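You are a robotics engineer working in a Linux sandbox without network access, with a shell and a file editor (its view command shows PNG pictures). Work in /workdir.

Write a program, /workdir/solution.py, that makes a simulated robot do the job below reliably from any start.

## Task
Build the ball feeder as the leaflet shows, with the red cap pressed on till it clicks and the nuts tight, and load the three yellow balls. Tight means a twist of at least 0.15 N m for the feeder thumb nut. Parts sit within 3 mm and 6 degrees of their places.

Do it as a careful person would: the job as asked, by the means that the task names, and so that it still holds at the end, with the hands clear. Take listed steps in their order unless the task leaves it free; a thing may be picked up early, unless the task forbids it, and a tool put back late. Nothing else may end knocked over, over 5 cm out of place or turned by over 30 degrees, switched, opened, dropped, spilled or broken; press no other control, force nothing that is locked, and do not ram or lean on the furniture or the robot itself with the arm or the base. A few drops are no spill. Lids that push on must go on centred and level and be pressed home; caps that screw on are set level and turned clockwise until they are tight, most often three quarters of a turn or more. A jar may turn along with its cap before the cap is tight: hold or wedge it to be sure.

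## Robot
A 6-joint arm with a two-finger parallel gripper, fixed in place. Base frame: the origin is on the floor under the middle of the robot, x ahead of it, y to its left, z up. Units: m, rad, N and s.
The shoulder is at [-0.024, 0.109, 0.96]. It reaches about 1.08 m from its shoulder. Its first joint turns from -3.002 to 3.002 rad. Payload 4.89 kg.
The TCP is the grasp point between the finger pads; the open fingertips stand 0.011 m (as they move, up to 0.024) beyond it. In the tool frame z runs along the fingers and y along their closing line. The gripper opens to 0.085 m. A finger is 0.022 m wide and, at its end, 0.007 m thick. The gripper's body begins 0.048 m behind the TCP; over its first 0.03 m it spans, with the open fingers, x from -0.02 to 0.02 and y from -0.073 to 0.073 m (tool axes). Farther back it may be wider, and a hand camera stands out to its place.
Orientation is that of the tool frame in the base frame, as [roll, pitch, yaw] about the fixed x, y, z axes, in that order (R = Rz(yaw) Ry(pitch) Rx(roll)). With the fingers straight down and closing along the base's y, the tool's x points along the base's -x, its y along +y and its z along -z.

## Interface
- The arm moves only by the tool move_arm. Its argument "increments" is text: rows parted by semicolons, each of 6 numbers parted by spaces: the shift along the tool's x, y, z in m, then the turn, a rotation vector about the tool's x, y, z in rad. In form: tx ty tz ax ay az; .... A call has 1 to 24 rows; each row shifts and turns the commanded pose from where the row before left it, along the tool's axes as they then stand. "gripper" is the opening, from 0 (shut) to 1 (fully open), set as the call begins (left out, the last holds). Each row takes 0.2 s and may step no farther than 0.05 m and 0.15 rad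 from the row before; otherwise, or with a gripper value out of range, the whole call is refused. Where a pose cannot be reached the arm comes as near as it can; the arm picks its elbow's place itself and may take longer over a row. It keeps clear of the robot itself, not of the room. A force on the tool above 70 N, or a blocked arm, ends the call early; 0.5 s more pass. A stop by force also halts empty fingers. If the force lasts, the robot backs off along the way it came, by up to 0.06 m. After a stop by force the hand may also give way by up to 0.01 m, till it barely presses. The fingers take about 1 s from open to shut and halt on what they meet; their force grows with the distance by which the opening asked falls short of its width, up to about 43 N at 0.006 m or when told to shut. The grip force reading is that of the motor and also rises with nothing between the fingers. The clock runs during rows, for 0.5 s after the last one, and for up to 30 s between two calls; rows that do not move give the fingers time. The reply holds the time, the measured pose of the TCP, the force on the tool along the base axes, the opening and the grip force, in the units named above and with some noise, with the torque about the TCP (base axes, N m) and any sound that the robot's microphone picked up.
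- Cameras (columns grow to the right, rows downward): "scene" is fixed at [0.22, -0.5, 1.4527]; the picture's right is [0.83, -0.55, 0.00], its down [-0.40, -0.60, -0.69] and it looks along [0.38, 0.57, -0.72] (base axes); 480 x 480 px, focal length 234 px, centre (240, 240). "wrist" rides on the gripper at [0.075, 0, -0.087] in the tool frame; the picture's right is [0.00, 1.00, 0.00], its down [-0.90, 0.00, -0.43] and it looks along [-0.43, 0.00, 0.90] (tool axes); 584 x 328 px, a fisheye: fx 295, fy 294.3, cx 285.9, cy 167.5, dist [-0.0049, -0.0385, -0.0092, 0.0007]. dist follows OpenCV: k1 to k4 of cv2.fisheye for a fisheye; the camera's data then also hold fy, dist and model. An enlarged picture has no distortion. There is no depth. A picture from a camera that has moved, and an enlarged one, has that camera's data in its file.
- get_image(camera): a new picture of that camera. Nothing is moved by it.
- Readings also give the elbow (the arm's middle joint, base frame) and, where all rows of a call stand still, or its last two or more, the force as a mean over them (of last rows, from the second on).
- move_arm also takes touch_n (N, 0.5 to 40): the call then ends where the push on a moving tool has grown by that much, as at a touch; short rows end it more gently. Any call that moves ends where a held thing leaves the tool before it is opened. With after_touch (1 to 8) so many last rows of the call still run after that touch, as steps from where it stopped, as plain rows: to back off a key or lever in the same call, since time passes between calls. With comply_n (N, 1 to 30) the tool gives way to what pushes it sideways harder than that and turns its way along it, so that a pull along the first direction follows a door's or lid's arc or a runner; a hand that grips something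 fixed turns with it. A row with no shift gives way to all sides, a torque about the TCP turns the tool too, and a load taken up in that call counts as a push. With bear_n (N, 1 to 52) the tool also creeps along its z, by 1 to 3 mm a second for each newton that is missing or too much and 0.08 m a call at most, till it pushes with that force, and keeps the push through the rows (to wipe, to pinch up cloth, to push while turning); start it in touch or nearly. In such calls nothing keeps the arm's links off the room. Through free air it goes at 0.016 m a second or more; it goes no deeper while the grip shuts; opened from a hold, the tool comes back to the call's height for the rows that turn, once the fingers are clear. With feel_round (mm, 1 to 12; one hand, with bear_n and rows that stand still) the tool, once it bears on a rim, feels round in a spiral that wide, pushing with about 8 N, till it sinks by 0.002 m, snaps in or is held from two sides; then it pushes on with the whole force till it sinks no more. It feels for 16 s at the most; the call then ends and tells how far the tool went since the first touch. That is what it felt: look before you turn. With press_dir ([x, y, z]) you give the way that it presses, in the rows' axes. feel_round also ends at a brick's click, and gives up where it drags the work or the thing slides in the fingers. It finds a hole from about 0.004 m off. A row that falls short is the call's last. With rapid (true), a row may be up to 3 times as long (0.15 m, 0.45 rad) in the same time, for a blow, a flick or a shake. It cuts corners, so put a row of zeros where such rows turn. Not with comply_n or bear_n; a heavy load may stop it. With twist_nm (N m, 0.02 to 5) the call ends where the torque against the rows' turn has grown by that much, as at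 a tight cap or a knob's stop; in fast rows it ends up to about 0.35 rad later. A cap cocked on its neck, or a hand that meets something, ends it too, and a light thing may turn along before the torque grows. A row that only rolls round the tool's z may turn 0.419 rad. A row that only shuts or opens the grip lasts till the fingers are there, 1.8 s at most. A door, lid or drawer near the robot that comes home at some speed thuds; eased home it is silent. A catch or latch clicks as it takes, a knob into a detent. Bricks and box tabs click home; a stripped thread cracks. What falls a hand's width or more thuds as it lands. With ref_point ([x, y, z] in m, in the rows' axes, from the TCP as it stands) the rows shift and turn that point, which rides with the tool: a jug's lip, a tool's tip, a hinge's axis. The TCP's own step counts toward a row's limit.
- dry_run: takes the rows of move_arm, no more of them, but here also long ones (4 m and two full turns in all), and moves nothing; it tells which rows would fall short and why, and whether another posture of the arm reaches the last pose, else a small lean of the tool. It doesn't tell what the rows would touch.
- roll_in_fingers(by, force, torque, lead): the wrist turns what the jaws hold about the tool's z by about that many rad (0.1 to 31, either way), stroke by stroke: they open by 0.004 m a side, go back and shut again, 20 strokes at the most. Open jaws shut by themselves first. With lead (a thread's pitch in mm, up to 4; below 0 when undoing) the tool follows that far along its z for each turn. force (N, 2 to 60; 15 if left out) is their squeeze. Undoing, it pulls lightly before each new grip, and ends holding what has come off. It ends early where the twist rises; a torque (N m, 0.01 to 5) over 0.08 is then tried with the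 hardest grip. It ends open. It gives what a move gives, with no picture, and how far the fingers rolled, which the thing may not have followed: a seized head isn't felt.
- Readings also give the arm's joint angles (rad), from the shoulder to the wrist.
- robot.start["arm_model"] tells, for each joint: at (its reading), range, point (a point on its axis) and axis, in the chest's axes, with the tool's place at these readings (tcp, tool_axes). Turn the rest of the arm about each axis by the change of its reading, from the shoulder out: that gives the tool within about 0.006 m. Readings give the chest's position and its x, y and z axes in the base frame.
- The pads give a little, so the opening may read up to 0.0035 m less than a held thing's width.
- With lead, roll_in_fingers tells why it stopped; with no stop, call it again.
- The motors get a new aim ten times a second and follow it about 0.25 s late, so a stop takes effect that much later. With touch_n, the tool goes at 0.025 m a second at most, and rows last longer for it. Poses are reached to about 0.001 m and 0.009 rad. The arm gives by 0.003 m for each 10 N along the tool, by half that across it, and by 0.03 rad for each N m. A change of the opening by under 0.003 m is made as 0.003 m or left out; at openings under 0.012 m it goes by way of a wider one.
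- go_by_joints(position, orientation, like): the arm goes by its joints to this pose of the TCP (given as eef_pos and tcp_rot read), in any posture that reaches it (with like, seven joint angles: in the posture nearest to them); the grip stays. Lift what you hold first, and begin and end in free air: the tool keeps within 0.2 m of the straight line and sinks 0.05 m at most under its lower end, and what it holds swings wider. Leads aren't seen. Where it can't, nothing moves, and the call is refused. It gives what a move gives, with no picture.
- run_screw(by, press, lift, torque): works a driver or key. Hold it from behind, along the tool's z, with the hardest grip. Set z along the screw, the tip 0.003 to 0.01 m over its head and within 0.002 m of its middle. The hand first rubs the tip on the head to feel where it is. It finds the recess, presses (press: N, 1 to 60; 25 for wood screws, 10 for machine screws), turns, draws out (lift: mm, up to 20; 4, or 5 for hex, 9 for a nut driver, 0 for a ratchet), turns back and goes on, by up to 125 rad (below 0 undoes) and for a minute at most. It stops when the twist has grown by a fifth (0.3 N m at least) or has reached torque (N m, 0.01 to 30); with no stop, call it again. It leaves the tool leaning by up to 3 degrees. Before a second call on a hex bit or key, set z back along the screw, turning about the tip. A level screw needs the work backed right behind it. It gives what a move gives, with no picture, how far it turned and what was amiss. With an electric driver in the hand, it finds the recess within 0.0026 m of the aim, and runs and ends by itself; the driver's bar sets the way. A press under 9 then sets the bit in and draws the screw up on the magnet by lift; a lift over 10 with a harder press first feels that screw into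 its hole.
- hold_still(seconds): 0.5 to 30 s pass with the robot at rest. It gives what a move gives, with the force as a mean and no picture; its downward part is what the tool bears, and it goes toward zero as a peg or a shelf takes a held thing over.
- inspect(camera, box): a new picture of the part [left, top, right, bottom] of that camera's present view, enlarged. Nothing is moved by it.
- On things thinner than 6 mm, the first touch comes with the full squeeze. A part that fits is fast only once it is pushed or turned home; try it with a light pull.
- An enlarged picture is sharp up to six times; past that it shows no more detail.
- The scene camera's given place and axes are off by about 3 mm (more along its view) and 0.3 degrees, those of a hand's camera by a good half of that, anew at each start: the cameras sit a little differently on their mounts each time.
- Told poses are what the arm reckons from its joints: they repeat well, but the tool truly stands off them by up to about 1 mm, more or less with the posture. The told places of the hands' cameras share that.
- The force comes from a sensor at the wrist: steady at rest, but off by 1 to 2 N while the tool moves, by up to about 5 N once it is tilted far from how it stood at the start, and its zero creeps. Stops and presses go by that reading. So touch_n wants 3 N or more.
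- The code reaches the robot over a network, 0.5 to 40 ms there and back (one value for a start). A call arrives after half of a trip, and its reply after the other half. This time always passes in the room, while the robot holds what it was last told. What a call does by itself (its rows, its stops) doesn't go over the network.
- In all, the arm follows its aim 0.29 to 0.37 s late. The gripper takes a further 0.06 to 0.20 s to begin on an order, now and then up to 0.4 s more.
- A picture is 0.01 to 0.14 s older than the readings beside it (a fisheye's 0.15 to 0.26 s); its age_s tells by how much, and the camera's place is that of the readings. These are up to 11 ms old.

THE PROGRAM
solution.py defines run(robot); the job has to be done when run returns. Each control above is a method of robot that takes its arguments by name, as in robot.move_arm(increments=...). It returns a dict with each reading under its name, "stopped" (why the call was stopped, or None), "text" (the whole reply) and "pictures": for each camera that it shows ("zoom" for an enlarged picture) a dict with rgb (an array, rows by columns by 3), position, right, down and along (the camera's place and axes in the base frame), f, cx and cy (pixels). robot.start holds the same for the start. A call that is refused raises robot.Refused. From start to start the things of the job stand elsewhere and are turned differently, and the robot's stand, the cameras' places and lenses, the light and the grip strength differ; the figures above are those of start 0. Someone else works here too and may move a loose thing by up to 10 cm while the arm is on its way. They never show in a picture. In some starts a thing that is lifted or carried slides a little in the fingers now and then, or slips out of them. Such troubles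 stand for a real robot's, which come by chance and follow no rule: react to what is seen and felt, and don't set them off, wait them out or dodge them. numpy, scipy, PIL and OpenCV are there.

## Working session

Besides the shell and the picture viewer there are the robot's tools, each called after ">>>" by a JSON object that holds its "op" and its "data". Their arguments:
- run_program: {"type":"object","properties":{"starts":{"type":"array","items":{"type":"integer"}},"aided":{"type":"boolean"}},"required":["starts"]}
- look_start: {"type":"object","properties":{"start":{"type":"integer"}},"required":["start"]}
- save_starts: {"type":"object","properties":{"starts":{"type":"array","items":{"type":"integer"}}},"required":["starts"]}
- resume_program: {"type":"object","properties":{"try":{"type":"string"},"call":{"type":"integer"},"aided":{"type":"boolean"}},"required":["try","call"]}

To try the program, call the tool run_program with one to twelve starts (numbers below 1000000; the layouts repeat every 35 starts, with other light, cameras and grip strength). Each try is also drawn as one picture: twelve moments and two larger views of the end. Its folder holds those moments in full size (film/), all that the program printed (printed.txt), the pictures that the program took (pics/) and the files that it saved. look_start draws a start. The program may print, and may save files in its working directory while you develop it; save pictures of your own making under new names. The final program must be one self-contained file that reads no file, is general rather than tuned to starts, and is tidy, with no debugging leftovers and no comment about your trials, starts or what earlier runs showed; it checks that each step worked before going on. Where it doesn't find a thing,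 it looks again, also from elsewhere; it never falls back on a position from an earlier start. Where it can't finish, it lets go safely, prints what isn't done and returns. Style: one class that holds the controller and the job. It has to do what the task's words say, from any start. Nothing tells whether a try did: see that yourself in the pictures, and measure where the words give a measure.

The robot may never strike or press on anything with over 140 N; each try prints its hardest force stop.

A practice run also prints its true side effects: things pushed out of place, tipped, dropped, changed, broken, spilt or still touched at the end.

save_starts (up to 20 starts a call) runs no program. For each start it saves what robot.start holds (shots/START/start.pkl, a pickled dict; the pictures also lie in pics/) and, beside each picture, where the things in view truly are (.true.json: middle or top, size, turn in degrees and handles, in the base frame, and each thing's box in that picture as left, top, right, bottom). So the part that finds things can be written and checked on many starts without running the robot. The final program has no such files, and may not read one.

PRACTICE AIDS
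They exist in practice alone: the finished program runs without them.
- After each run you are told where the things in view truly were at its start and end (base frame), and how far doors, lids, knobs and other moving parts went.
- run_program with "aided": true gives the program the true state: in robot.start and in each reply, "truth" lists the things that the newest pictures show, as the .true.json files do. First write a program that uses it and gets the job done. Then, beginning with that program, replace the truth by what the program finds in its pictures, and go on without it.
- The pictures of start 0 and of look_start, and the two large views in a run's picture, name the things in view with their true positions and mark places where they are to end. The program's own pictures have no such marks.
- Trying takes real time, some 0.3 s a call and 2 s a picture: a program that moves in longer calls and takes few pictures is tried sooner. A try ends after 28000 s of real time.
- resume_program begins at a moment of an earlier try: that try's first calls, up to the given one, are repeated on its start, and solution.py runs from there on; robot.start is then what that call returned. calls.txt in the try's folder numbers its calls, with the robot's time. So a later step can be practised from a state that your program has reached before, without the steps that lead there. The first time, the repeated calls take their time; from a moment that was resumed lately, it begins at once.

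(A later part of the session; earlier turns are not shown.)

>>> {"op": "run_program", "data": {"starts": [186,187,188,189,190,191,192,193]}}

```text
start 186: the program ran to its end; ended at 1748 s after 696 calls; force stops 0; side effects: none; picture: runs/038_start186/film.png
truly, at the start (base frame, m): feeder base middle [0.622, 0.214, 0.809], turned -178.0 degrees; gear motor middle [0.741, 0.578, 0.801], turned -44.0 degrees; ball chute middle [0.561, -0.048, 0.764], turned -90.0 degrees; lower deck middle [0.573, 0.427, 0.757], turned -88.0 degrees; pocket disc middle [0.569, 0.603, 0.757], turned -68.0 degrees; top deck middle [0.753, 0.434, 0.756], turned -88.0 degrees; long spacer middle [0.736, 0.05, 0.779], turned -90.0 degrees; short spacer middle [0.704, 0.023, 0.769], turned 32.0 degrees; feeder ball middle [0.525, -0.189, 0.768], turned 52.0 degrees; short spacer middle [0.559, -0.137, 0.769], turned 8.0 degrees; feeder ball middle [0.634, -0.19, 0.768], turned -90.0 degrees; short spacer middle [0.524, 0.028, 0.769], turned 49.0 degrees; feeder ball middle [0.76, -0.185, 0.768], turned -54.0 degrees; feeder tube middle [0.8, 0.019, 0.784], turned 114.0 degrees; loading collar middle [0.643, -0.122, 0.761], turned -90.0 degrees; feeder thumb nut middle [0.532, 0.084, 0.75], turned 170.0 degrees
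truly, at the end (base frame, m): feeder base middle [0.623, 0.214, 0.809], turned -178.0 degrees; ball chute middle [0.621, 0.266, 0.768], turned -178.0 degrees; lower deck middle [0.631, 0.214, 0.823], turned -178.0 degrees; pocket disc middle [0.622, 0.214, 0.842], turned -88.0 degrees; top deck middle [0.631, 0.214, 0.869], turned -178.0 degrees; feeder ball middle [0.584, 0.212, 0.879], turned -149.0 degrees; feeder ball middle [0.582, 0.213, 0.919], turned -57.0 degrees; feeder tube middle [0.583, 0.212, 0.906], turned 116.0 degrees; loading collar middle [0.583, 0.212, 0.949], turned -135.0 degrees; feeder thumb nut middle [0.583, 0.277, 0.874], turned 110.0 degrees; feeder thumb nut middle [0.588, 0.148, 0.874], turned 36.0 degrees; feeder thumb nut middle [0.697, 0.216, 0.874], turned -136.0 degrees; shaft cap middle [0.622, 0.214, 0.858], turned -11.0 degrees; feeder plate board middle [0.66, 0.51, 0.744], turned -88.0 degrees; ball feeder leaflet middle [0.977, 0.132, 0.873], turned -91.0 degrees
Trying again: the pocket disc does not show where it was.
The feeder is built and loaded.

start 187: the program ran to its end; ended at 1650 s after 631 calls; force stops 0; side effects: none; picture: runs/038_start187/film.png
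truly, at the start (base frame, m): feeder base middle [0.659, 0.097, 0.809], turned -13.0 degrees; gear motor middle [0.753, 0.45, 0.801], turned 94.0 degrees; ball chute middle [0.59, -0.208, 0.764], turned -133.0 degrees; lower deck middle [0.603, 0.308, 0.757], turned -90.0 degrees; pocket disc middle [0.633, 0.499, 0.757], turned 85.0 degrees; top deck middle [0.783, 0.307, 0.756], turned -90.0 degrees; long spacer middle [0.802, -0.074, 0.779], turned -96.0 degrees; short spacer middle [0.724, -0.3, 0.769], turned 139.0 degrees; feeder ball middle [0.571, -0.292, 0.768], turned 166.0 degrees; long spacer middle [0.797, -0.124, 0.779], turned -96.0 degrees; short spacer middle [0.739, -0.135, 0.769], turned 106.0 degrees; feeder ball middle [0.676, -0.303, 0.768], turned -96.0 degrees; long spacer middle [0.792, -0.174, 0.779], turned -96.0 degrees; short spacer middle [0.758, -0.178, 0.769], turned 50.0 degrees; feeder ball middle [0.784, -0.272, 0.768], turned 2.0 degrees; feeder tube middle [0.849, -0.207, 0.784], turned -111.0 degrees
truly, at the end (base frame, m): feeder base middle [0.659, 0.097, 0.809], turned -13.0 degrees; ball chute middle [0.647, 0.046, 0.768], turned -13.0 degrees; lower deck middle [0.652, 0.099, 0.823], turned -13.0 degrees; pocket disc middle [0.659, 0.097, 0.842], turned 77.0 degrees; top deck middle [0.651, 0.099, 0.869], turned -13.0 degrees; feeder ball middle [0.7, 0.088, 0.919], turned 160.0 degrees; feeder tube middle [0.699, 0.088, 0.906], turned -106.0 degrees; loading collar middle [0.699, 0.088, 0.949], turned -28.0 degrees; feeder thumb nut middle [0.71, 0.151, 0.874], turned -109.0 degrees; feeder thumb nut middle [0.68, 0.026, 0.874], turned 86.0 degrees; feeder thumb nut middle [0.587, 0.114, 0.874], turned -8.0 degrees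; shaft cap middle [0.659, 0.097, 0.858], turned 70.0 degrees; ball feeder leaflet middle [1.027, 0.174, 0.873], turned -92.0 degrees; feeder plate board middle [0.693, 0.388, 0.744], turned -90.0 degrees
Trying again: the top deck does not show where it was.
Trying again: the collar slipped out of the fingers.
The feeder is built and loaded.

start 188: the program ran to its end; ended at 1464 s after 574 calls; force stops 0; side effects: none; picture: runs/038_start188/film.png
truly, at the start (base frame, m): feeder base middle [0.793, 0.152, 0.809], turned -91.0 degrees; gear motor middle [0.83, 0.541, 0.801], turned -92.0 degrees; ball chute middle [0.669, -0.106, 0.764], turned -88.0 degrees; lower deck middle [0.665, 0.354, 0.757], turned -90.0 degrees; pocket disc middle [0.697, 0.544, 0.757], turned -69.0 degrees; top deck middle [0.845, 0.353, 0.756], turned -90.0 degrees; long spacer middle [0.842, -0.004, 0.779], turned -89.0 degrees; short spacer middle [0.69, -0.029, 0.769], turned -172.0 degrees; feeder ball middle [0.634, -0.186, 0.768], turned -110.0 degrees; long spacer middle [0.843, -0.054, 0.779], turned -89.0 degrees; short spacer middle [0.693, -0.203, 0.769], turned -112.0 degrees; feeder ball middle [0.746, -0.246, 0.768], turned -89.0 degrees; long spacer middle [0.844, -0.104, 0.779], turned -89.0 degrees; short spacer middle [0.788, -0.105, 0.769], turned -89.0 degrees; feeder ball middle [0.82, -0.244, 0.768], turned -89.0 degrees; feeder tube middle [0.843, -0.172, 0.788], turned -89.0 degrees
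truly, at the end (base frame, m): feeder base middle [0.793, 0.152, 0.809], turned -91.0 degrees; ball chute middle [0.74, 0.153, 0.768], turned -91.0 degrees; lower deck middle [0.793, 0.16, 0.823], turned -91.0 degrees; pocket disc middle [0.793, 0.152, 0.842], turned -92.0 degrees; top deck middle [0.793, 0.16, 0.869], turned -91.0 degrees; long spacer middle [0.728, 0.117, 0.783], turned -75.0 degrees; feeder ball middle [0.791, 0.111, 0.879], turned -55.0 degrees; feeder ball middle [0.794, 0.113, 0.919], turned -102.0 degrees; feeder tube middle [0.793, 0.112, 0.906], turned -71.0 degrees; loading collar middle [0.793, 0.111, 0.949], turned -14.0 degrees; feeder thumb nut middle [0.856, 0.113, 0.874], turned 75.0 degrees; feeder thumb nut middle [0.795, 0.226, 0.874], turned 73.0 degrees; feeder thumb nut middle [0.728, 0.116, 0.874], turned 8.0 degrees; shaft cap middle [0.793, 0.152, 0.858], turned -159.0 degrees; ball feeder leaflet middle [1.072, 0.219, 0.873], turned -94.0 degrees; feeder parts board middle [0.757, -0.126, 0.75], turned -89.0 degrees
The feeder is built and loaded.

start 189: the program ran to its end; ended at 1598 s after 623 calls; force stops 0; side effects: none; picture: runs/038_start189/film.png
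truly, at the start (base frame, m): feeder base middle [0.723, 0.196, 0.809], turned -90.0 degrees; gear motor middle [0.803, 0.604, 0.801], turned -50.0 degrees; ball chute middle [0.572, -0.058, 0.764], turned 89.0 degrees; lower deck middle [0.617, 0.406, 0.757], turned 179.0 degrees; pocket disc middle [0.658, 0.59, 0.757], turned 95.0 degrees; top deck middle [0.791, 0.432, 0.756], turned -90.0 degrees; short spacer middle [0.812, -0.188, 0.769], turned -63.0 degrees; feeder ball middle [0.61, -0.19, 0.768], turned -90.0 degrees; long spacer middle [0.786, 0.0, 0.779], turned -90.0 degrees; short spacer middle [0.626, -0.122, 0.769], turned 41.0 degrees; feeder ball middle [0.684, -0.19, 0.768], turned -90.0 degrees; long spacer middle [0.786, -0.05, 0.779], turned -90.0 degrees; short spacer middle [0.727, 0.018, 0.769], turned 29.0 degrees; feeder ball middle [0.758, -0.19, 0.768], turned -90.0 degrees; feeder tube middle [0.783, -0.118, 0.788], turned -90.0 degrees; loading collar middle [0.693, -0.122, 0.761], turned -90.0 degrees
truly, at the end (base frame, m): feeder base middle [0.723, 0.196, 0.809], turned -90.0 degrees; ball chute middle [0.67, 0.197, 0.768], turned -90.0 degrees; lower deck middle [0.723, 0.204, 0.823], turned -90.0 degrees; pocket disc middle [0.723, 0.196, 0.842], turned 90.0 degrees; top deck middle [0.722, 0.204, 0.869], turned -90.0 degrees; feeder ball middle [0.724, 0.157, 0.919], turned -73.0 degrees; feeder tube middle [0.723, 0.156, 0.906], turned -75.0 degrees; loading collar middle [0.723, 0.157, 0.949], turned -18.0 degrees; feeder thumb nut middle [0.658, 0.16, 0.874], turned -179.0 degrees; feeder thumb nut middle [0.787, 0.159, 0.874], turned -17.0 degrees; feeder thumb nut middle [0.723, 0.27, 0.874], turned 18.0 degrees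; shaft cap middle [0.723, 0.196, 0.858], turned 53.0 degrees; feeder parts board middle [0.698, -0.07, 0.75], turned -90.0 degrees; ball feeder leaflet middle [1.033, 0.25, 0.873], turned -83.0 degrees
Trying again: the lower deck does not show where it was.
The feeder is built and loaded.

start 190: the program ran to its end; ended at 1632 s after 620 calls; force stops 0; side effects: none; picture: runs/038_start190/film.png
truly, at the start (base frame, m): feeder base middle [0.738, 0.204, 0.809], turned -94.0 degrees; gear motor middle [0.799, 0.579, 0.801], turned 49.0 degrees; ball chute middle [0.569, -0.05, 0.764], turned -110.0 degrees; lower deck middle [0.609, 0.411, 0.757], turned -89.0 degrees; pocket disc middle [0.618, 0.604, 0.757], turned 125.0 degrees; top deck middle [0.789, 0.414, 0.756], turned -89.0 degrees; long spacer middle [0.786, 0.05, 0.779], turned -90.0 degrees; short spacer middle [0.67, -0.041, 0.769], turned -27.0 degrees; feeder ball middle [0.601, -0.134, 0.768], turned 11.0 degrees; long spacer middle [0.786, 0.0, 0.779], turned -90.0 degrees; short spacer middle [0.731, -0.024, 0.769], turned -99.0 degrees; feeder ball middle [0.63, -0.198, 0.768], turned -116.0 degrees; long spacer middle [0.786, -0.05, 0.779], turned -90.0 degrees; short spacer middle [0.637, -0.048, 0.769], turned 99.0 degrees; feeder ball middle [0.758, -0.19, 0.768], turned -90.0 degrees; feeder tube middle [0.783, -0.118, 0.788], turned -90.0 degrees
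truly, at the end (base frame, m): feeder base middle [0.738, 0.204, 0.809], turned -93.0 degrees; ball chute middle [0.685, 0.207, 0.768], turned -93.0 degrees; lower deck middle [0.738, 0.212, 0.823], turned -93.0 degrees; pocket disc middle [0.738, 0.204, 0.842], turned 86.0 degrees; top deck middle [0.739, 0.212, 0.869], turned -93.0 degrees; feeder ball middle [0.735, 0.164, 0.879], turned -147.0 degrees; feeder ball middle [0.737, 0.163, 0.919], turned -118.0 degrees; feeder tube middle [0.736, 0.164, 0.906], turned -79.0 degrees; loading collar middle [0.737, 0.164, 0.949], turned 69.0 degrees; feeder thumb nut middle [0.8, 0.163, 0.874], turned -57.0 degrees; feeder thumb nut middle [0.743, 0.278, 0.874], turned 106.0 degrees; feeder thumb nut middle [0.672, 0.171, 0.874], turned -55.0 degrees; shaft cap middle [0.738, 0.204, 0.858], turned -18.0 degrees; ball feeder leaflet middle [1.01, 0.121, 0.873], turned -90.0 degrees; feeder parts board middle [0.698, -0.07, 0.75], turned -90.0 degrees
Trying again: the lower deck does not show where it was.
The feeder is built and loaded.

start 191: the program ran to its end; ended at 1504 s after 570 calls; force stops 0; side effects: none; picture: runs/038_start191/film.png
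truly, at the start (base frame, m): feeder base middle [0.666, 0.238, 0.809], turned 1.0 degrees; gear motor middle [0.69, 0.594, 0.801], turned -86.0 degrees; ball chute middle [0.561, 0.002, 0.764], turned -90.0 degrees; lower deck middle [0.568, 0.46, 0.757], turned -90.0 degrees; pocket disc middle [0.537, 0.635, 0.757], turned 22.0 degrees; top deck middle [0.76, 0.432, 0.756], turned -177.0 degrees; long spacer middle [0.736, 0.1, 0.779], turned -90.0 degrees; short spacer middle [0.665, 0.024, 0.769], turned 66.0 degrees; feeder ball middle [0.581, -0.111, 0.768], turned 115.0 degrees; long spacer middle [0.736, 0.05, 0.779], turned -90.0 degrees; short spacer middle [0.648, 0.088, 0.769], turned 125.0 degrees; feeder ball middle [0.634, -0.14, 0.768], turned -90.0 degrees; long spacer middle [0.736, 0.0, 0.779], turned -90.0 degrees; short spacer middle [0.704, -0.014, 0.769], turned -142.0 degrees; feeder ball middle [0.708, -0.14, 0.768], turned -90.0 degrees; feeder tube middle [0.795, -0.065, 0.784], turned 42.0 degrees
truly, at the end (base frame, m): feeder base middle [0.666, 0.238, 0.809], turned 2.0 degrees; gear motor middle [0.666, 0.238, 0.805], turned -88.0 degrees; ball chute middle [0.668, 0.185, 0.768], turned 2.0 degrees; lower deck middle [0.658, 0.239, 0.823], turned 2.0 degrees; pocket disc middle [0.666, 0.238, 0.842], turned 2.0 degrees; top deck middle [0.658, 0.238, 0.869], turned 2.0 degrees; long spacer middle [0.592, 0.236, 0.783], turned -66.0 degrees; feeder ball middle [0.706, 0.238, 0.919], turned 99.0 degrees; feeder ball middle [0.706, 0.241, 0.879], turned -51.0 degrees; long spacer middle [0.705, 0.176, 0.783], turned -111.0 degrees; feeder tube middle [0.706, 0.24, 0.906], turned 42.0 degrees; loading collar middle [0.705, 0.24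, 0.949], turned 6.0 degrees; feeder thumb nut middle [0.592, 0.236, 0.874], turned -108.0 degrees; feeder thumb nut middle [0.705, 0.175, 0.874], turned -28.0 degrees; feeder thumb nut middle [0.701, 0.304, 0.874], turned -65.0 degrees; shaft cap middle [0.666, 0.238, 0.858], turned 162.0 degrees
The feeder is built and loaded.

start 192: the program ran to its end; ended at 1770 s after 720 calls; force stops 0; side effects: none; picture: runs/038_start192/film.png
truly, at the start (base frame, m): feeder base middle [0.784, 0.154, 0.809], turned -84.0 degrees; gear motor middle [0.808, 0.547, 0.801], turned 152.0 degrees; ball chute middle [0.661, -0.098, 0.764], turned -90.0 degrees; lower deck middle [0.656, 0.357, 0.757], turned -179.0 degrees; pocket disc middle [0.68, 0.534, 0.757], turned 110.0 degrees; top deck middle [0.848, 0.36, 0.756], turned -90.0 degrees; long spacer middle [0.836, 0.0, 0.779], turned -90.0 degrees; short spacer middle [0.625, -0.027, 0.769], turned -105.0 degrees; feeder ball middle [0.632, -0.178, 0.768], turned -12.0 degrees; long spacer middle [0.836, -0.05, 0.779], turned -90.0 degrees; short spacer middle [0.78, -0.05, 0.769], turned -90.0 degrees; feeder ball middle [0.734, -0.24, 0.768], turned -90.0 degrees; long spacer middle [0.836, -0.1, 0.779], turned -90.0 degrees; short spacer middle [0.686, -0.206, 0.769], turned -26.0 degrees; feeder ball middle [0.872, -0.174, 0.768], turned 111.0 degrees; feeder tube middle [0.895, -0.059, 0.784], turned -160.0 degrees
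truly, at the end (base frame, m): feeder base middle [0.784, 0.154, 0.809], turned -84.0 degrees; ball chute middle [0.731, 0.149, 0.768], turned -84.0 degrees; lower deck middle [0.783, 0.163, 0.823], turned -84.0 degrees; pocket disc middle [0.784, 0.155, 0.842], turned 96.0 degrees; top deck middle [0.783, 0.162, 0.869], turned -84.0 degrees; short spacer middle [0.724, 0.111, 0.84], turned -105.0 degrees; feeder ball middle [0.788, 0.113, 0.879], turned -43.0 degrees; long spacer middle [0.724, 0.111, 0.783], turned -72.0 degrees; long spacer middle [0.852, 0.124, 0.783], turned -94.0 degrees; feeder ball middle [0.789, 0.115, 0.918], turned 76.0 degrees; feeder tube middle [0.789, 0.114, 0.906], turned -157.0 degrees; loading collar middle [0.789, 0.114, 0.949], turned -25.0 degrees; feeder thumb nut middle [0.852, 0.124, 0.874], turned 105.0 degrees; feeder thumb nut middle [0.777, 0.228, 0.874], turned -22.0 degrees; feeder thumb nut middle [0.724, 0.111, 0.874], turned -128.0 degrees; shaft cap middle [0.784, 0.155, 0.858], turned 45.0 degrees
Trying again: the cap slipped out of the fingers.
Trying again: the cap does not show where it was.
The feeder is built and loaded.

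start 193: the program ran to its end; ended at 1645 s after 647 calls; force stops 0; side effects: none; picture: runs/038_start193/film.png
truly, at the start (base frame, m): feeder base middle [0.723, 0.155, 0.809], turned -92.0 degrees; gear motor middle [0.847, 0.506, 0.801], turned -147.0 degrees; ball chute middle [0.676, -0.108, 0.764], turned -89.0 degrees; lower deck middle [0.672, 0.362, 0.757], turned -91.0 degrees; pocket disc middle [0.632, 0.552, 0.757], turned 81.0 degrees; top deck middle [0.852, 0.358, 0.756], turned -91.0 degrees; long spacer middle [0.849, -0.005, 0.779], turned -89.0 degrees; short spacer middle [0.683, 0.0, 0.769], turned -107.0 degrees; feeder ball middle [0.685, -0.2, 0.768], turned 26.0 degrees; long spacer middle [0.85, -0.055, 0.779], turned -89.0 degrees; short spacer middle [0.767, -0.125, 0.769], turned -9.0 degrees; feeder ball middle [0.753, -0.248, 0.768], turned -89.0 degrees; long spacer middle [0.851, -0.105, 0.779], turned -89.0 degrees; feeder ball middle [0.827, -0.246, 0.768], turned -89.0 degrees; feeder tube middle [0.85, -0.173, 0.788], turned -89.0 degrees; loading collar middle [0.76, -0.179, 0.761], turned -89.0 degrees
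truly, at the end (base frame, m): feeder base middle [0.723, 0.155, 0.809], turned -92.0 degrees; ball chute middle [0.671, 0.157, 0.768], turned -92.0 degrees; lower deck middle [0.724, 0.163, 0.823], turned -92.0 degrees; pocket disc middle [0.724, 0.155, 0.842], turned 88.0 degrees; top deck middle [0.723, 0.162, 0.869], turned -92.0 degrees; feeder ball middle [0.724, 0.115, 0.879], turned -115.0 degrees; feeder ball middle [0.721, 0.114, 0.919], turned -117.0 degrees; feeder tube middle [0.722, 0.115, 0.906], turned -70.0 degrees; loading collar middle [0.723, 0.115, 0.949], turned -141.0 degrees; feeder thumb nut middle [0.786, 0.115, 0.874], turned -135.0 degrees; feeder thumb nut middle [0.658, 0.12, 0.874], turned 130.0 degrees; feeder thumb nut middle [0.726, 0.229, 0.874], turned 75.0 degrees; shaft cap middle [0.724, 0.154, 0.858], turned 104.0 degrees; feeder parts board middle [0.764, -0.127, 0.75], turned -89.0 degrees; ball feeder leaflet middle [1.067, 0.17, 0.873], turned -90.0 degrees
The feeder is built and loaded.
```

>>> {"op": "run_program", "data": {"starts": [194,195,196,197,198,199,200,201]}}

```text
start 194: the program ran to its end; ended at 2108 s after 869 calls; force stops 0; side effects: none; picture: runs/039_start194/film.png
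truly, at the start (base frame, m): feeder base middle [0.604, 0.153, 0.809], turned 173.0 degrees; gear motor middle [0.649, 0.519, 0.801], turned 18.0 degrees; ball chute middle [0.516, -0.097, 0.764], turned -91.0 degrees; lower deck middle [0.519, 0.377, 0.757], turned -91.0 degrees; pocket disc middle [0.525, 0.553, 0.757], turned -71.0 degrees; top deck middle [0.699, 0.373, 0.756], turned -91.0 degrees; long spacer middle [0.693, -0.003, 0.779], turned -91.0 degrees; short spacer middle [0.545, 0.025, 0.769], turned 106.0 degrees; feeder ball middle [0.512, -0.239, 0.768], turned -91.0 degrees; long spacer middle [0.692, -0.053, 0.779], turned -91.0 degrees; short spacer middle [0.609, 0.019, 0.769], turned 107.0 degrees; feeder ball middle [0.586, -0.24, 0.768], turned -91.0 degrees; long spacer middle [0.691, -0.103, 0.779], turned -91.0 degrees; short spacer middle [0.624, -0.109, 0.769], turned 67.0 degrees; feeder ball middle [0.707, -0.247, 0.768], turned -28.0 degrees; feeder tube middle [0.686, -0.171, 0.788], turned -91.0 degrees
truly, at the end (base frame, m): feeder base middle [0.608, 0.15, 0.809], turned 176.0 degrees; ball chute middle [0.612, 0.203, 0.768], turned 176.0 degrees; lower deck middle [0.616, 0.15, 0.823], turned 176.0 degrees; pocket disc middle [0.608, 0.15, 0.842], turned -94.0 degrees; top deck middle [0.616, 0.149, 0.869], turned 176.0 degrees; long spacer middle [0.567, 0.089, 0.783], turned -30.0 degrees; feeder ball middle [0.568, 0.152, 0.879], turned -42.0 degrees; short spacer middle [0.567, 0.089, 0.84], turned -6.0 degrees; feeder ball middle [0.569, 0.154, 0.919], turned -35.0 degrees; feeder tube middle [0.569, 0.153, 0.906], turned -83.0 degrees; loading collar middle [0.569, 0.153, 0.949], turned -26.0 degrees; feeder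 thumb nut middle [0.566, 0.089, 0.874], turned 87.0 degrees; feeder thumb nut middle [0.682, 0.145, 0.874], turned -31.0 degrees; feeder thumb nut middle [0.576, 0.217, 0.874], turned 42.0 degrees; shaft cap middle [0.608, 0.15, 0.858], turned -97.0 degrees; ball feeder leaflet middle [0.924, 0.094, 0.873], turned -93.0 degrees
Trying again: the long spacer slipped out of the fingers.
Trying again: the lower deck does not show where it was.
Trying again: the nut slipped out of the fingers.
Trying again: the arm was stopped on its way.
The feeder is built and loaded.

start 195: the program ran to its end; ended at 1491 s after 566 calls; force stops 0; side effects: none; picture: runs/039_start195/film.png
truly, at the start (base frame, m): feeder base middle [0.819, 0.152, 0.809], turned -92.0 degrees; gear motor middle [0.831, 0.499, 0.801], turned 81.0 degrees; ball chute middle [0.689, -0.115, 0.764], turned 2.0 degrees; lower deck middle [0.714, 0.371, 0.757], turned -88.0 degrees; pocket disc middle [0.687, 0.531, 0.757], turned 176.0 degrees; top deck middle [0.894, 0.378, 0.756], turned -88.0 degrees; long spacer middle [0.904, 0.003, 0.779], turned -92.0 degrees; feeder ball middle [0.66, -0.215, 0.76], turned -126.0 degrees; long spacer middle [0.902, -0.047, 0.779], turned -92.0 degrees; short spacer middle [0.769, -0.076, 0.769], turned -91.0 degrees; feeder ball middle [0.794, -0.233, 0.768], turned -92.0 degrees; long spacer middle [0.901, -0.097, 0.779], turned -92.0 degrees; short spacer middle [0.829, -0.054, 0.769], turned 131.0 degrees; feeder ball middle [0.868, -0.236, 0.768], turned -92.0 degrees; feeder tube middle [0.924, -0.163, 0.788], turned 78.0 degrees; loading collar middle [0.84, -0.159, 0.761], turned -124.0 degrees
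truly, at the end (base frame, m): feeder base middle [0.819, 0.153, 0.809], turned -92.0 degrees; gear motor middle [0.819, 0.153, 0.805], turned 88.0 degrees; ball chute middle [0.766, 0.154, 0.768], turned -92.0 degrees; lower deck middle [0.82, 0.16, 0.823], turned -92.0 degrees; pocket disc middle [0.819, 0.153, 0.842], turned 178.0 degrees; top deck middle [0.82, 0.161, 0.869], turned -92.0 degrees; feeder ball middle [0.818, 0.113, 0.918], turned -153.0 degrees; long spacer middle [0.754, 0.117, 0.783], turned -44.0 degrees; feeder ball middle [0.82, 0.113, 0.879], turned -43.0 degrees; feeder tube middle [0.819, 0.113, 0.906], turned 79.0 degrees; loading collar middle [0.819, 0.113, 0.949], turned -52.0 degrees; feeder thumb nut middle [0.882, 0.114, 0.874], turned -91.0 degrees; feeder thumb nut middle [0.822, 0.227, 0.874], turned -28.0 degrees; feeder thumb nut middle [0.754, 0.118, 0.874], turned 63.0 degrees; shaft cap middle [0.819, 0.153, 0.858], turned 171.0 degrees; feeder parts board middle [0.812, -0.114, 0.75], turned -92.0 degrees
The feeder is built and loaded.

start 196: the program ran to its end; ended at 1540 s after 599 calls; force stops 0; side effects: none; picture: runs/039_start196/film.png
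truly, at the start (base frame, m): feeder base middle [0.579, 0.194, 0.809], turned -90.0 degrees; gear motor middle [0.703, 0.602, 0.801], turned 32.0 degrees; ball chute middle [0.493, -0.052, 0.764], turned -91.0 degrees; lower deck middle [0.506, 0.397, 0.757], turned -8.0 degrees; pocket disc middle [0.528, 0.593, 0.757], turned -71.0 degrees; top deck middle [0.704, 0.415, 0.756], turned -91.0 degrees; long spacer middle [0.686, 0.05, 0.779], turned -90.0 degrees; short spacer middle [0.63, 0.05, 0.769], turned -90.0 degrees; feeder ball middle [0.561, -0.19, 0.768], turned -163.0 degrees; long spacer middle [0.686, 0.0, 0.779], turned -90.0 degrees; short spacer middle [0.477, 0.064, 0.769], turned -94.0 degrees; feeder ball middle [0.721, -0.203, 0.768], turned -16.0 degrees; long spacer middle [0.686, -0.05, 0.779], turned -90.0 degrees; short spacer middle [0.545, 0.002, 0.769], turned -89.0 degrees; feeder ball middle [0.658, -0.19, 0.768], turned -90.0 degrees; feeder tube middle [0.683, -0.118, 0.788], turned -90.0 degrees
truly, at the end (base frame, m): feeder base middle [0.579, 0.194, 0.809], turned -90.0 degrees; ball chute middle [0.526, 0.193, 0.768], turned -90.0 degrees; lower deck middle [0.579, 0.202, 0.823], turned -90.0 degrees; pocket disc middle [0.579, 0.194, 0.842], turned -90.0 degrees; top deck middle [0.579, 0.202, 0.869], turned -90.0 degrees; long spacer middle [0.643, 0.157, 0.783], turned -76.0 degrees; feeder ball middle [0.58, 0.152, 0.879], turned 94.0 degrees; long spacer middle [0.515, 0.156, 0.783], turned -103.0 degrees; short spacer middle [0.515, 0.156, 0.84], turned -75.0 degrees; feeder ball middle [0.581, 0.155, 0.919], turned -39.0 degrees; feeder tube middle [0.58, 0.153, 0.906], turned -83.0 degrees; loading collar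 middle [0.58, 0.154, 0.949], turned -11.0 degrees; feeder thumb nut middle [0.515, 0.156, 0.874], turned -130.0 degrees; feeder thumb nut middle [0.579, 0.268, 0.874], turned -92.0 degrees; feeder thumb nut middle [0.643, 0.157, 0.874], turned 43.0 degrees; shaft cap middle [0.579, 0.194, 0.858], turned 134.0 degrees
The feeder is built and loaded.

start 197: the program ran to its end; ended at 2362 s after 1131 calls; force stops 0; side effects: none; picture: runs/039_start197/film.png
truly, at the start (base frame, m): feeder base middle [0.798, 0.254, 0.809], turned -89.0 degrees; gear motor middle [0.838, 0.635, 0.801], turned -78.0 degrees; ball chute middle [0.643, -0.011, 0.764], turned -142.0 degrees; lower deck middle [0.668, 0.46, 0.757], turned -90.0 degrees; pocket disc middle [0.703, 0.645, 0.757], turned -157.0 degrees; top deck middle [0.848, 0.46, 0.756], turned -90.0 degrees; long spacer middle [0.836, 0.1, 0.779], turned -90.0 degrees; feeder ball middle [0.66, -0.14, 0.768], turned -90.0 degrees; long spacer middle [0.836, 0.05, 0.779], turned -90.0 degrees; short spacer middle [0.858, -0.081, 0.769], turned -59.0 degrees; feeder ball middle [0.734, -0.14, 0.768], turned -90.0 degrees; long spacer middle [0.836, 0.0, 0.779], turned -90.0 degrees; short spacer middle [0.695, 0.068, 0.769], turned 166.0 degrees; feeder ball middle [0.731, 0.017, 0.768], turned -77.0 degrees; feeder tube middle [0.894, 0.098, 0.784], turned 76.0 degrees; loading collar middle [0.793, -0.062, 0.761], turned 24.0 degrees
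truly, at the end (base frame, m): feeder base middle [0.791, 0.253, 0.809], turned -89.0 degrees; ball chute middle [0.739, 0.252, 0.768], turned -89.0 degrees; lower deck middle [0.792, 0.261, 0.823], turned -89.0 degrees; pocket disc middle [0.792, 0.252, 0.842], turned -179.0 degrees; top deck middle [0.791, 0.261, 0.869], turned -89.0 degrees; feeder ball middle [0.66, -0.14, 0.768], turned -90.0 degrees; feeder ball middle [0.734, -0.14, 0.768], turned -90.0 degrees; long spacer middle [0.728, 0.215, 0.783], turned -89.0 degrees; feeder ball middle [0.731, 0.017, 0.768], turned -77.0 degrees; feeder tube middle [0.895, 0.098, 0.784], turned 76.0 degrees; loading collar middle [0.793, -0.062, 0.761], turned 24.0 degrees; feeder thumb nut middle [0.79, 0.327, 0.874], turned -70.0 degrees; feeder thumb nut middle [0.856, 0.217, 0.874], turned -12.0 degrees; feeder thumb nut middle [0.596, 0.304, 0.752], turned -150.0 degrees; shaft cap middle [0.792, 0.253, 0.858], turned 124.0 degrees; feeder plate board middle [0.758, 0.54, 0.744], turned -90.0 degrees
Trying again: the lower deck is not to be seen on its seat.
Trying again: the cap slipped out of the fingers.
Trying again: the top deck does not show where it was.
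Trying again: the nut slipped out of the fingers.
Trying again: the fingers did not close on the nut.
Trying again: the fingers can not get at the nut.
Trying again: no nut could be made out.
Trying again: no nut could be made out.
Trying again: the fingers can not get at the nut.
Trying again: no nut could be made out.
Trying again: the fingers can not get at the nut.
Trying again: no nut could be made out.
Trying again: no nut could be made out.
Trying again: no nut could be made out.
Giving up: no nut could be made out. Not fitted: nut, tube, collar, ball, ball, ball.

start 198: the program ran to its end; ended at 1512 s after 612 calls; force stops 0; side effects: none; picture: runs/039_start198/film.png
truly, at the start (base frame, m): feeder base middle [0.69, 0.208, 0.809], turned -92.0 degrees; gear motor middle [0.788, 0.585, 0.801], turned -78.0 degrees; ball chute middle [0.606, -0.037, 0.764], turned -90.0 degrees; lower deck middle [0.618, 0.41, 0.757], turned -90.0 degrees; pocket disc middle [0.62, 0.586, 0.757], turned -70.0 degrees; top deck middle [0.798, 0.41, 0.756], turned -90.0 degrees; long spacer middle [0.78, 0.062, 0.779], turned -90.0 degrees; short spacer middle [0.731, 0.071, 0.769], turned -158.0 degrees; feeder ball middle [0.609, -0.114, 0.768], turned 8.0 degrees; long spacer middle [0.781, 0.012, 0.779], turned -90.0 degrees; short spacer middle [0.725, 0.012, 0.769], turned -90.0 degrees; feeder ball middle [0.68, -0.179, 0.768], turned -90.0 degrees; long spacer middle [0.781, -0.038, 0.779], turned -90.0 degrees; short spacer middle [0.725, -0.038, 0.769], turned -90.0 degrees; feeder ball middle [0.786, -0.188, 0.768], turned -89.0 degrees; feeder tube middle [0.809, -0.091, 0.788], turned -5.0 degrees
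truly, at the end (base frame, m): feeder base middle [0.69, 0.208, 0.809], turned -92.0 degrees; ball chute middle [0.637, 0.209, 0.768], turned -92.0 degrees; lower deck middle [0.69, 0.216, 0.823], turned -92.0 degrees; pocket disc middle [0.69, 0.208, 0.842], turned -92.0 degrees; top deck middle [0.69, 0.215, 0.869], turned -92.0 degrees; feeder ball middle [0.69, 0.168, 0.879], turned -5.0 degrees; feeder ball middle [0.688, 0.169, 0.919], turned -144.0 degrees; feeder tube middle [0.689, 0.168, 0.906], turned 6.0 degrees; loading collar middle [0.689, 0.168, 0.949], turned -134.0 degrees; feeder thumb nut middle [0.624, 0.173, 0.874], turned -147.0 degrees; feeder thumb nut middle [0.692, 0.282, 0.874], turned -22.0 degrees; feeder thumb nut middle [0.753, 0.169, 0.874], turned 56.0 degrees; shaft cap middle [0.69, 0.208, 0.858], turned -11.0 degrees; feeder parts board middle [0.693, -0.059, 0.75], turned -90.0 degrees; ball feeder leaflet middle [1.021, 0.233, 0.873], turned -82.0 degrees
Trying again: the chute does not show where it was.
Trying again: there is no free place on the bench.
The feeder is built and loaded.

start 199: the program ran to its end; ended at 1714 s after 695 calls; force stops 0; side effects: none; picture: runs/039_start199/film.png
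truly, at the start (base frame, m): feeder base middle [0.867, 0.106, 0.809], turned -90.0 degrees; gear motor middle [0.865, 0.456, 0.801], turned -74.0 degrees; ball chute middle [0.687, -0.146, 0.764], turned -21.0 degrees; lower deck middle [0.718, 0.31, 0.757], turned -90.0 degrees; pocket disc middle [0.724, 0.498, 0.757], turned -89.0 degrees; top deck middle [0.898, 0.31, 0.756], turned -90.0 degrees; long spacer middle [0.886, -0.05, 0.779], turned -90.0 degrees; short spacer middle [0.732, -0.283, 0.769], turned 49.0 degrees; feeder ball middle [0.675, -0.248, 0.768], turned -16.0 degrees; long spacer middle [0.886, -0.1, 0.779], turned -90.0 degrees; short spacer middle [0.847, -0.111, 0.769], turned 20.0 degrees; feeder ball middle [0.784, -0.29, 0.768], turned -90.0 degrees; long spacer middle [0.886, -0.15, 0.779], turned -90.0 degrees; short spacer middle [0.674, -0.039, 0.769], turned 123.0 degrees; feeder ball middle [0.901, -0.255, 0.768], turned -32.0 degrees; feeder tube middle [0.986, -0.07, 0.78], turned 60.0 degrees
truly, at the end (base frame, m): feeder base middle [0.866, 0.106, 0.809], turned -90.0 degrees; gear motor middle [0.867, 0.106, 0.805], turned -91.0 degrees; ball chute middle [0.814, 0.106, 0.768], turned -90.0 degrees; lower deck middle [0.867, 0.114, 0.823], turned -90.0 degrees; pocket disc middle [0.867, 0.106, 0.842], turned -90.0 degrees; top deck middle [0.867, 0.114, 0.869], turned -90.0 degrees; long spacer middle [0.866, 0.18, 0.783], turned -85.0 degrees; feeder ball middle [0.866, 0.064, 0.919], turned 141.0 degrees; long spacer middle [0.802, 0.069, 0.783], turned -79.0 degrees; feeder ball middle [0.868, 0.067, 0.879], turned -46.0 degrees; feeder tube middle [0.867, 0.066, 0.906], turned 60.0 degrees; loading collar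 middle [0.867, 0.065, 0.949], turned -36.0 degrees; feeder thumb nut middle [0.802, 0.069, 0.874], turned -28.0 degrees; feeder thumb nut middle [0.93, 0.069, 0.874], turned -26.0 degrees; feeder thumb nut middle [0.867, 0.18, 0.874], turned -12.0 degrees; shaft cap middle [0.867, 0.106, 0.858], turned 141.0 degrees
Trying again: the lower deck does not show where it was.
Trying again: the lower deck slipped out of the fingers.
Trying again: the fingers did not close on the cap.
The feeder is built and loaded.

start 200: the program ran to its end; ended at 1487 s after 579 calls; force stops 0; side effects: none; picture: runs/039_start200/film.png
truly, at the start (base frame, m): feeder base middle [0.702, 0.204, 0.809], turned -95.0 degrees; gear motor middle [0.738, 0.585, 0.801], turned -78.0 degrees; ball chute middle [0.536, -0.066, 0.764], turned -52.0 degrees; lower deck middle [0.568, 0.41, 0.757], turned -90.0 degrees; pocket disc middle [0.635, 0.569, 0.757], turned -177.0 degrees; top deck middle [0.748, 0.41, 0.756], turned -90.0 degrees; long spacer middle [0.725, 0.046, 0.779], turned -85.0 degrees; short spacer middle [0.691, 0.027, 0.769], turned -131.0 degrees; feeder ball middle [0.565, -0.166, 0.768], turned 97.0 degrees; long spacer middle [0.73, -0.004, 0.779], turned -85.0 degrees; short spacer middle [0.662, -0.077, 0.769], turned -36.0 degrees; feeder ball middle [0.644, -0.202, 0.768], turned -85.0 degrees; long spacer middle [0.734, -0.054, 0.779], turned -85.0 degrees; short spacer middle [0.698, -0.198, 0.769], turned -142.0 degrees; feeder ball middle [0.753, -0.188, 0.768], turned -84.0 degrees; feeder tube middle [0.737, -0.122, 0.788], turned -85.0 degrees
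truly, at the end (base frame, m): feeder base middle [0.702, 0.204, 0.809], turned -95.0 degrees; gear motor middle [0.702, 0.204, 0.805], turned -95.0 degrees; ball chute middle [0.65, 0.209, 0.768], turned -95.0 degrees; lower deck middle [0.703, 0.212, 0.823], turned -95.0 degrees; pocket disc middle [0.702, 0.204, 0.842], turned 175.0 degrees; top deck middle [0.703, 0.212, 0.869], turned -95.0 degrees; long spacer middle [0.763, 0.162, 0.783], turned -89.0 degrees; short spacer middle [0.636, 0.173, 0.84], turned -114.0 degrees; feeder ball middle [0.698, 0.166, 0.839], turned 92.0 degrees; feeder ball middle [0.7, 0.163, 0.879], turned -171.0 degrees; long spacer middle [0.635, 0.173, 0.783], turned -27.0 degrees; feeder ball middle [0.698, 0.165, 0.919], turned -139.0 degrees; feeder tube middle [0.699, 0.164, 0.906], turned -51.0 degrees; loading collar middle [0.7, 0.165, 0.949], turned -152.0 degrees; feeder thumb nut middle [0.709, 0.278, 0.874], turned -108.0 degrees; feeder thumb nut middle [0.763, 0.161, 0.874], turned 47.0 degrees
The feeder is built and loaded.

start 201: the program ran to its end; ended at 1762 s after 634 calls; force stops 0; side effects: none; picture: runs/039_start201/film.png
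truly, at the start (base frame, m): feeder base middle [0.806, 0.151, 0.809], turned 91.0 degrees; gear motor middle [0.812, 0.517, 0.801], turned -36.0 degrees; ball chute middle [0.633, -0.13, 0.764], turned -81.0 degrees; lower deck middle [0.661, 0.367, 0.757], turned -88.0 degrees; pocket disc middle [0.658, 0.543, 0.757], turned -68.0 degrees; top deck middle [0.84, 0.372, 0.756], turned -88.0 degrees; long spacer middle [0.832, 0.004, 0.779], turned -88.0 degrees; short spacer middle [0.668, -0.053, 0.769], turned -96.0 degrees; feeder ball middle [0.636, -0.243, 0.768], turned -58.0 degrees; long spacer middle [0.834, -0.045, 0.779], turned -88.0 degrees; short spacer middle [0.788, 0.047, 0.756], turned -172.0 degrees; feeder ball middle [0.73, -0.245, 0.77], turned 32.0 degrees; long spacer middle [0.836, -0.095, 0.779], turned -88.0 degrees; short spacer middle [0.78, -0.098, 0.769], turned -88.0 degrees; feeder ball middle [0.845, -0.239, 0.768], turned 124.0 degrees; feeder tube middle [0.835, -0.163, 0.788], turned -88.0 degrees
truly, at the end (base frame, m): feeder base middle [0.806, 0.151, 0.809], turned 91.0 degrees; gear motor middle [0.806, 0.151, 0.805], turned -89.0 degrees; lower deck middle [0.806, 0.143, 0.823], turned 91.0 degrees; pocket disc middle [0.806, 0.151, 0.842], turned -89.0 degrees; top deck middle [0.806, 0.143, 0.869], turned 90.0 degrees; long spacer middle [0.807, 0.078, 0.783], turned -75.0 degrees; feeder ball middle [0.805, 0.193, 0.879], turned -109.0 degrees; long spacer middle [0.741, 0.188, 0.783], turned -79.0 degrees; feeder ball middle [0.807, 0.191, 0.919], turned 65.0 degrees; feeder tube middle [0.806, 0.192, 0.906], turned -82.0 degrees; loading collar middle [0.805, 0.192, 0.949], turned -133.0 degrees; feeder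 thumb nut middle [0.741, 0.187, 0.874], turned 49.0 degrees; feeder thumb nut middle [0.869, 0.189, 0.874], turned -30.0 degrees; feeder thumb nut middle [0.807, 0.077, 0.874], turned 14.0 degrees; shaft cap middle [0.806, 0.151, 0.858], turned -161.0 degrees; ball feeder leaflet middle [1.052, 0.094, 0.873], turned -95.0 degrees
The feeder is built and loaded.
```

```bash
cd /workdir && cmp solution.py dev/final_038.py && echo same && python -m py_compile solution.py && wc -l solution.py && grep -nE "open\(|truth|pickle|imwrite|\.save\(" solution.py; ls runs | tail -20; echo; tail -40 runs/039_start197/printed.txt
```

```text
same
1721 solution.py
034_start184
034_start185
036_start178
037_start178
038_start186
038_start187
038_start188
038_start189
038_start190
038_start191
038_start192
038_start193
039_start194
039_start195
039_start196
039_start197
039_start198
039_start199
039_start200
039_start201

Trying again: the lower deck is not to be seen on its seat.
Trying again: the cap slipped out of the fingers.
Trying again: the top deck does not show where it was.
Trying again: the nut slipped out of the fingers.
Trying again: the fingers did not close on the nut.
Trying again: the fingers can not get at the nut.
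Trying again: no nut could be made out.
Trying again: no nut could be made out.
Trying again: the fingers can not get at the nut.
Trying again: no nut could be made out.
Trying again: the fingers can not get at the nut.
Trying again: no nut could be made out.
Trying again: no nut could be made out.
Trying again: no nut could be made out.
Giving up: no nut could be made out. Not fitted: nut, tube, collar, ball, ball, ball.
```

View /workdir/runs/039_start197/film.png

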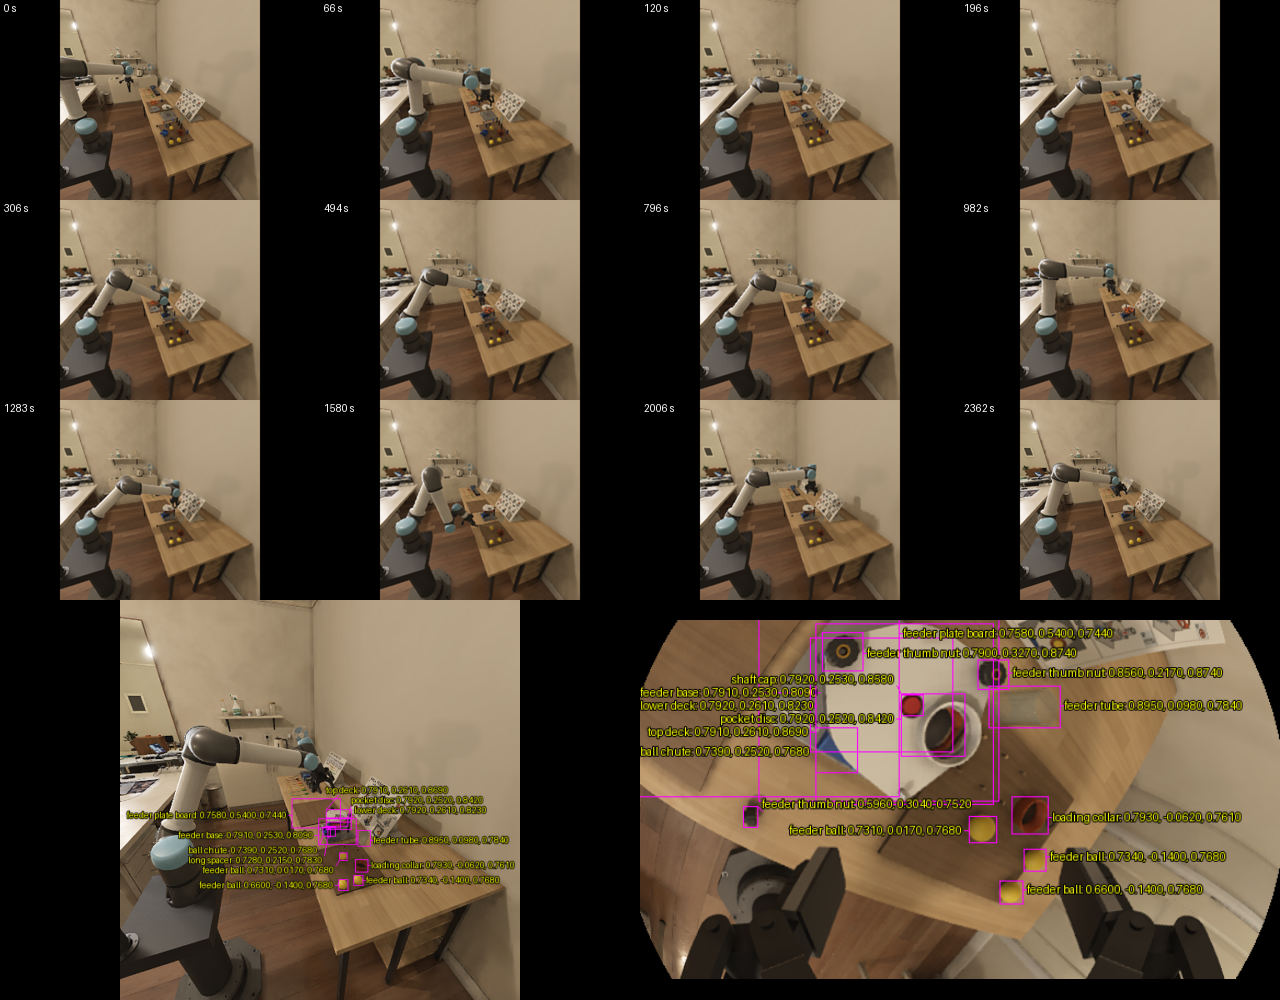

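```bash
cd /workdir && for d in runs/038_start* runs/039_start*; do echo "== $d"; cat $d/printed.txt; done
```

```text
== runs/038_start186
Trying again: the pocket disc does not show where it was.
The feeder is built and loaded.
== runs/038_start187
Trying again: the top deck does not show where it was.
Trying again: the collar slipped out of the fingers.
The feeder is built and loaded.
== runs/038_start188
The feeder is built and loaded.
== runs/038_start189
Trying again: the lower deck does not show where it was.
The feeder is built and loaded.
== runs/038_start190
Trying again: the lower deck does not show where it was.
The feeder is built and loaded.
== runs/038_start191
The feeder is built and loaded.
== runs/038_start192
Trying again: the cap slipped out of the fingers.
Trying again: the cap does not show where it was.
The feeder is built and loaded.
== runs/038_start193
The feeder is built and loaded.
== runs/039_start194
Trying again: the long spacer slipped out of the fingers.
Trying again: the lower deck does not show where it was.
Trying again: the nut slipped out of the fingers.
Trying again: the arm was stopped on its way.
The feeder is built and loaded.
== runs/039_start195
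The feeder is built and loaded.
== runs/039_start196
The feeder is built and loaded.
== runs/039_start197
Trying again: the lower deck is not to be seen on its seat.
Trying again: the cap slipped out of the fingers.
Trying again: the top deck does not show where it was.
Trying again: the nut slipped out of the fingers.
Trying again: the fingers did not close on the nut.
Trying again: the fingers can not get at the nut.
Trying again: no nut could be made out.
Trying again: no nut could be made out.
Trying again: the fingers can not get at the nut.
Trying again: no nut could be made out.
Trying again: the fingers can not get at the nut.
Trying again: no nut could be made out.
Trying again: no nut could be made out.
Trying again: no nut could be made out.
Giving up: no nut could be made out. Not fitted: nut, tube, collar, ball, ball, ball.
== runs/039_start198
Trying again: the chute does not show where it was.
Trying again: there is no free place on the bench.
The feeder is built and loaded.
== runs/039_start199
Trying again: the lower deck does not show where it was.
Trying again: the lower deck slipped out of the fingers.
Trying again: the fingers did not close on the cap.
The feeder is built and loaded.
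== runs/039_start200
The feeder is built and loaded.
== runs/039_start201
The feeder is built and loaded.
```

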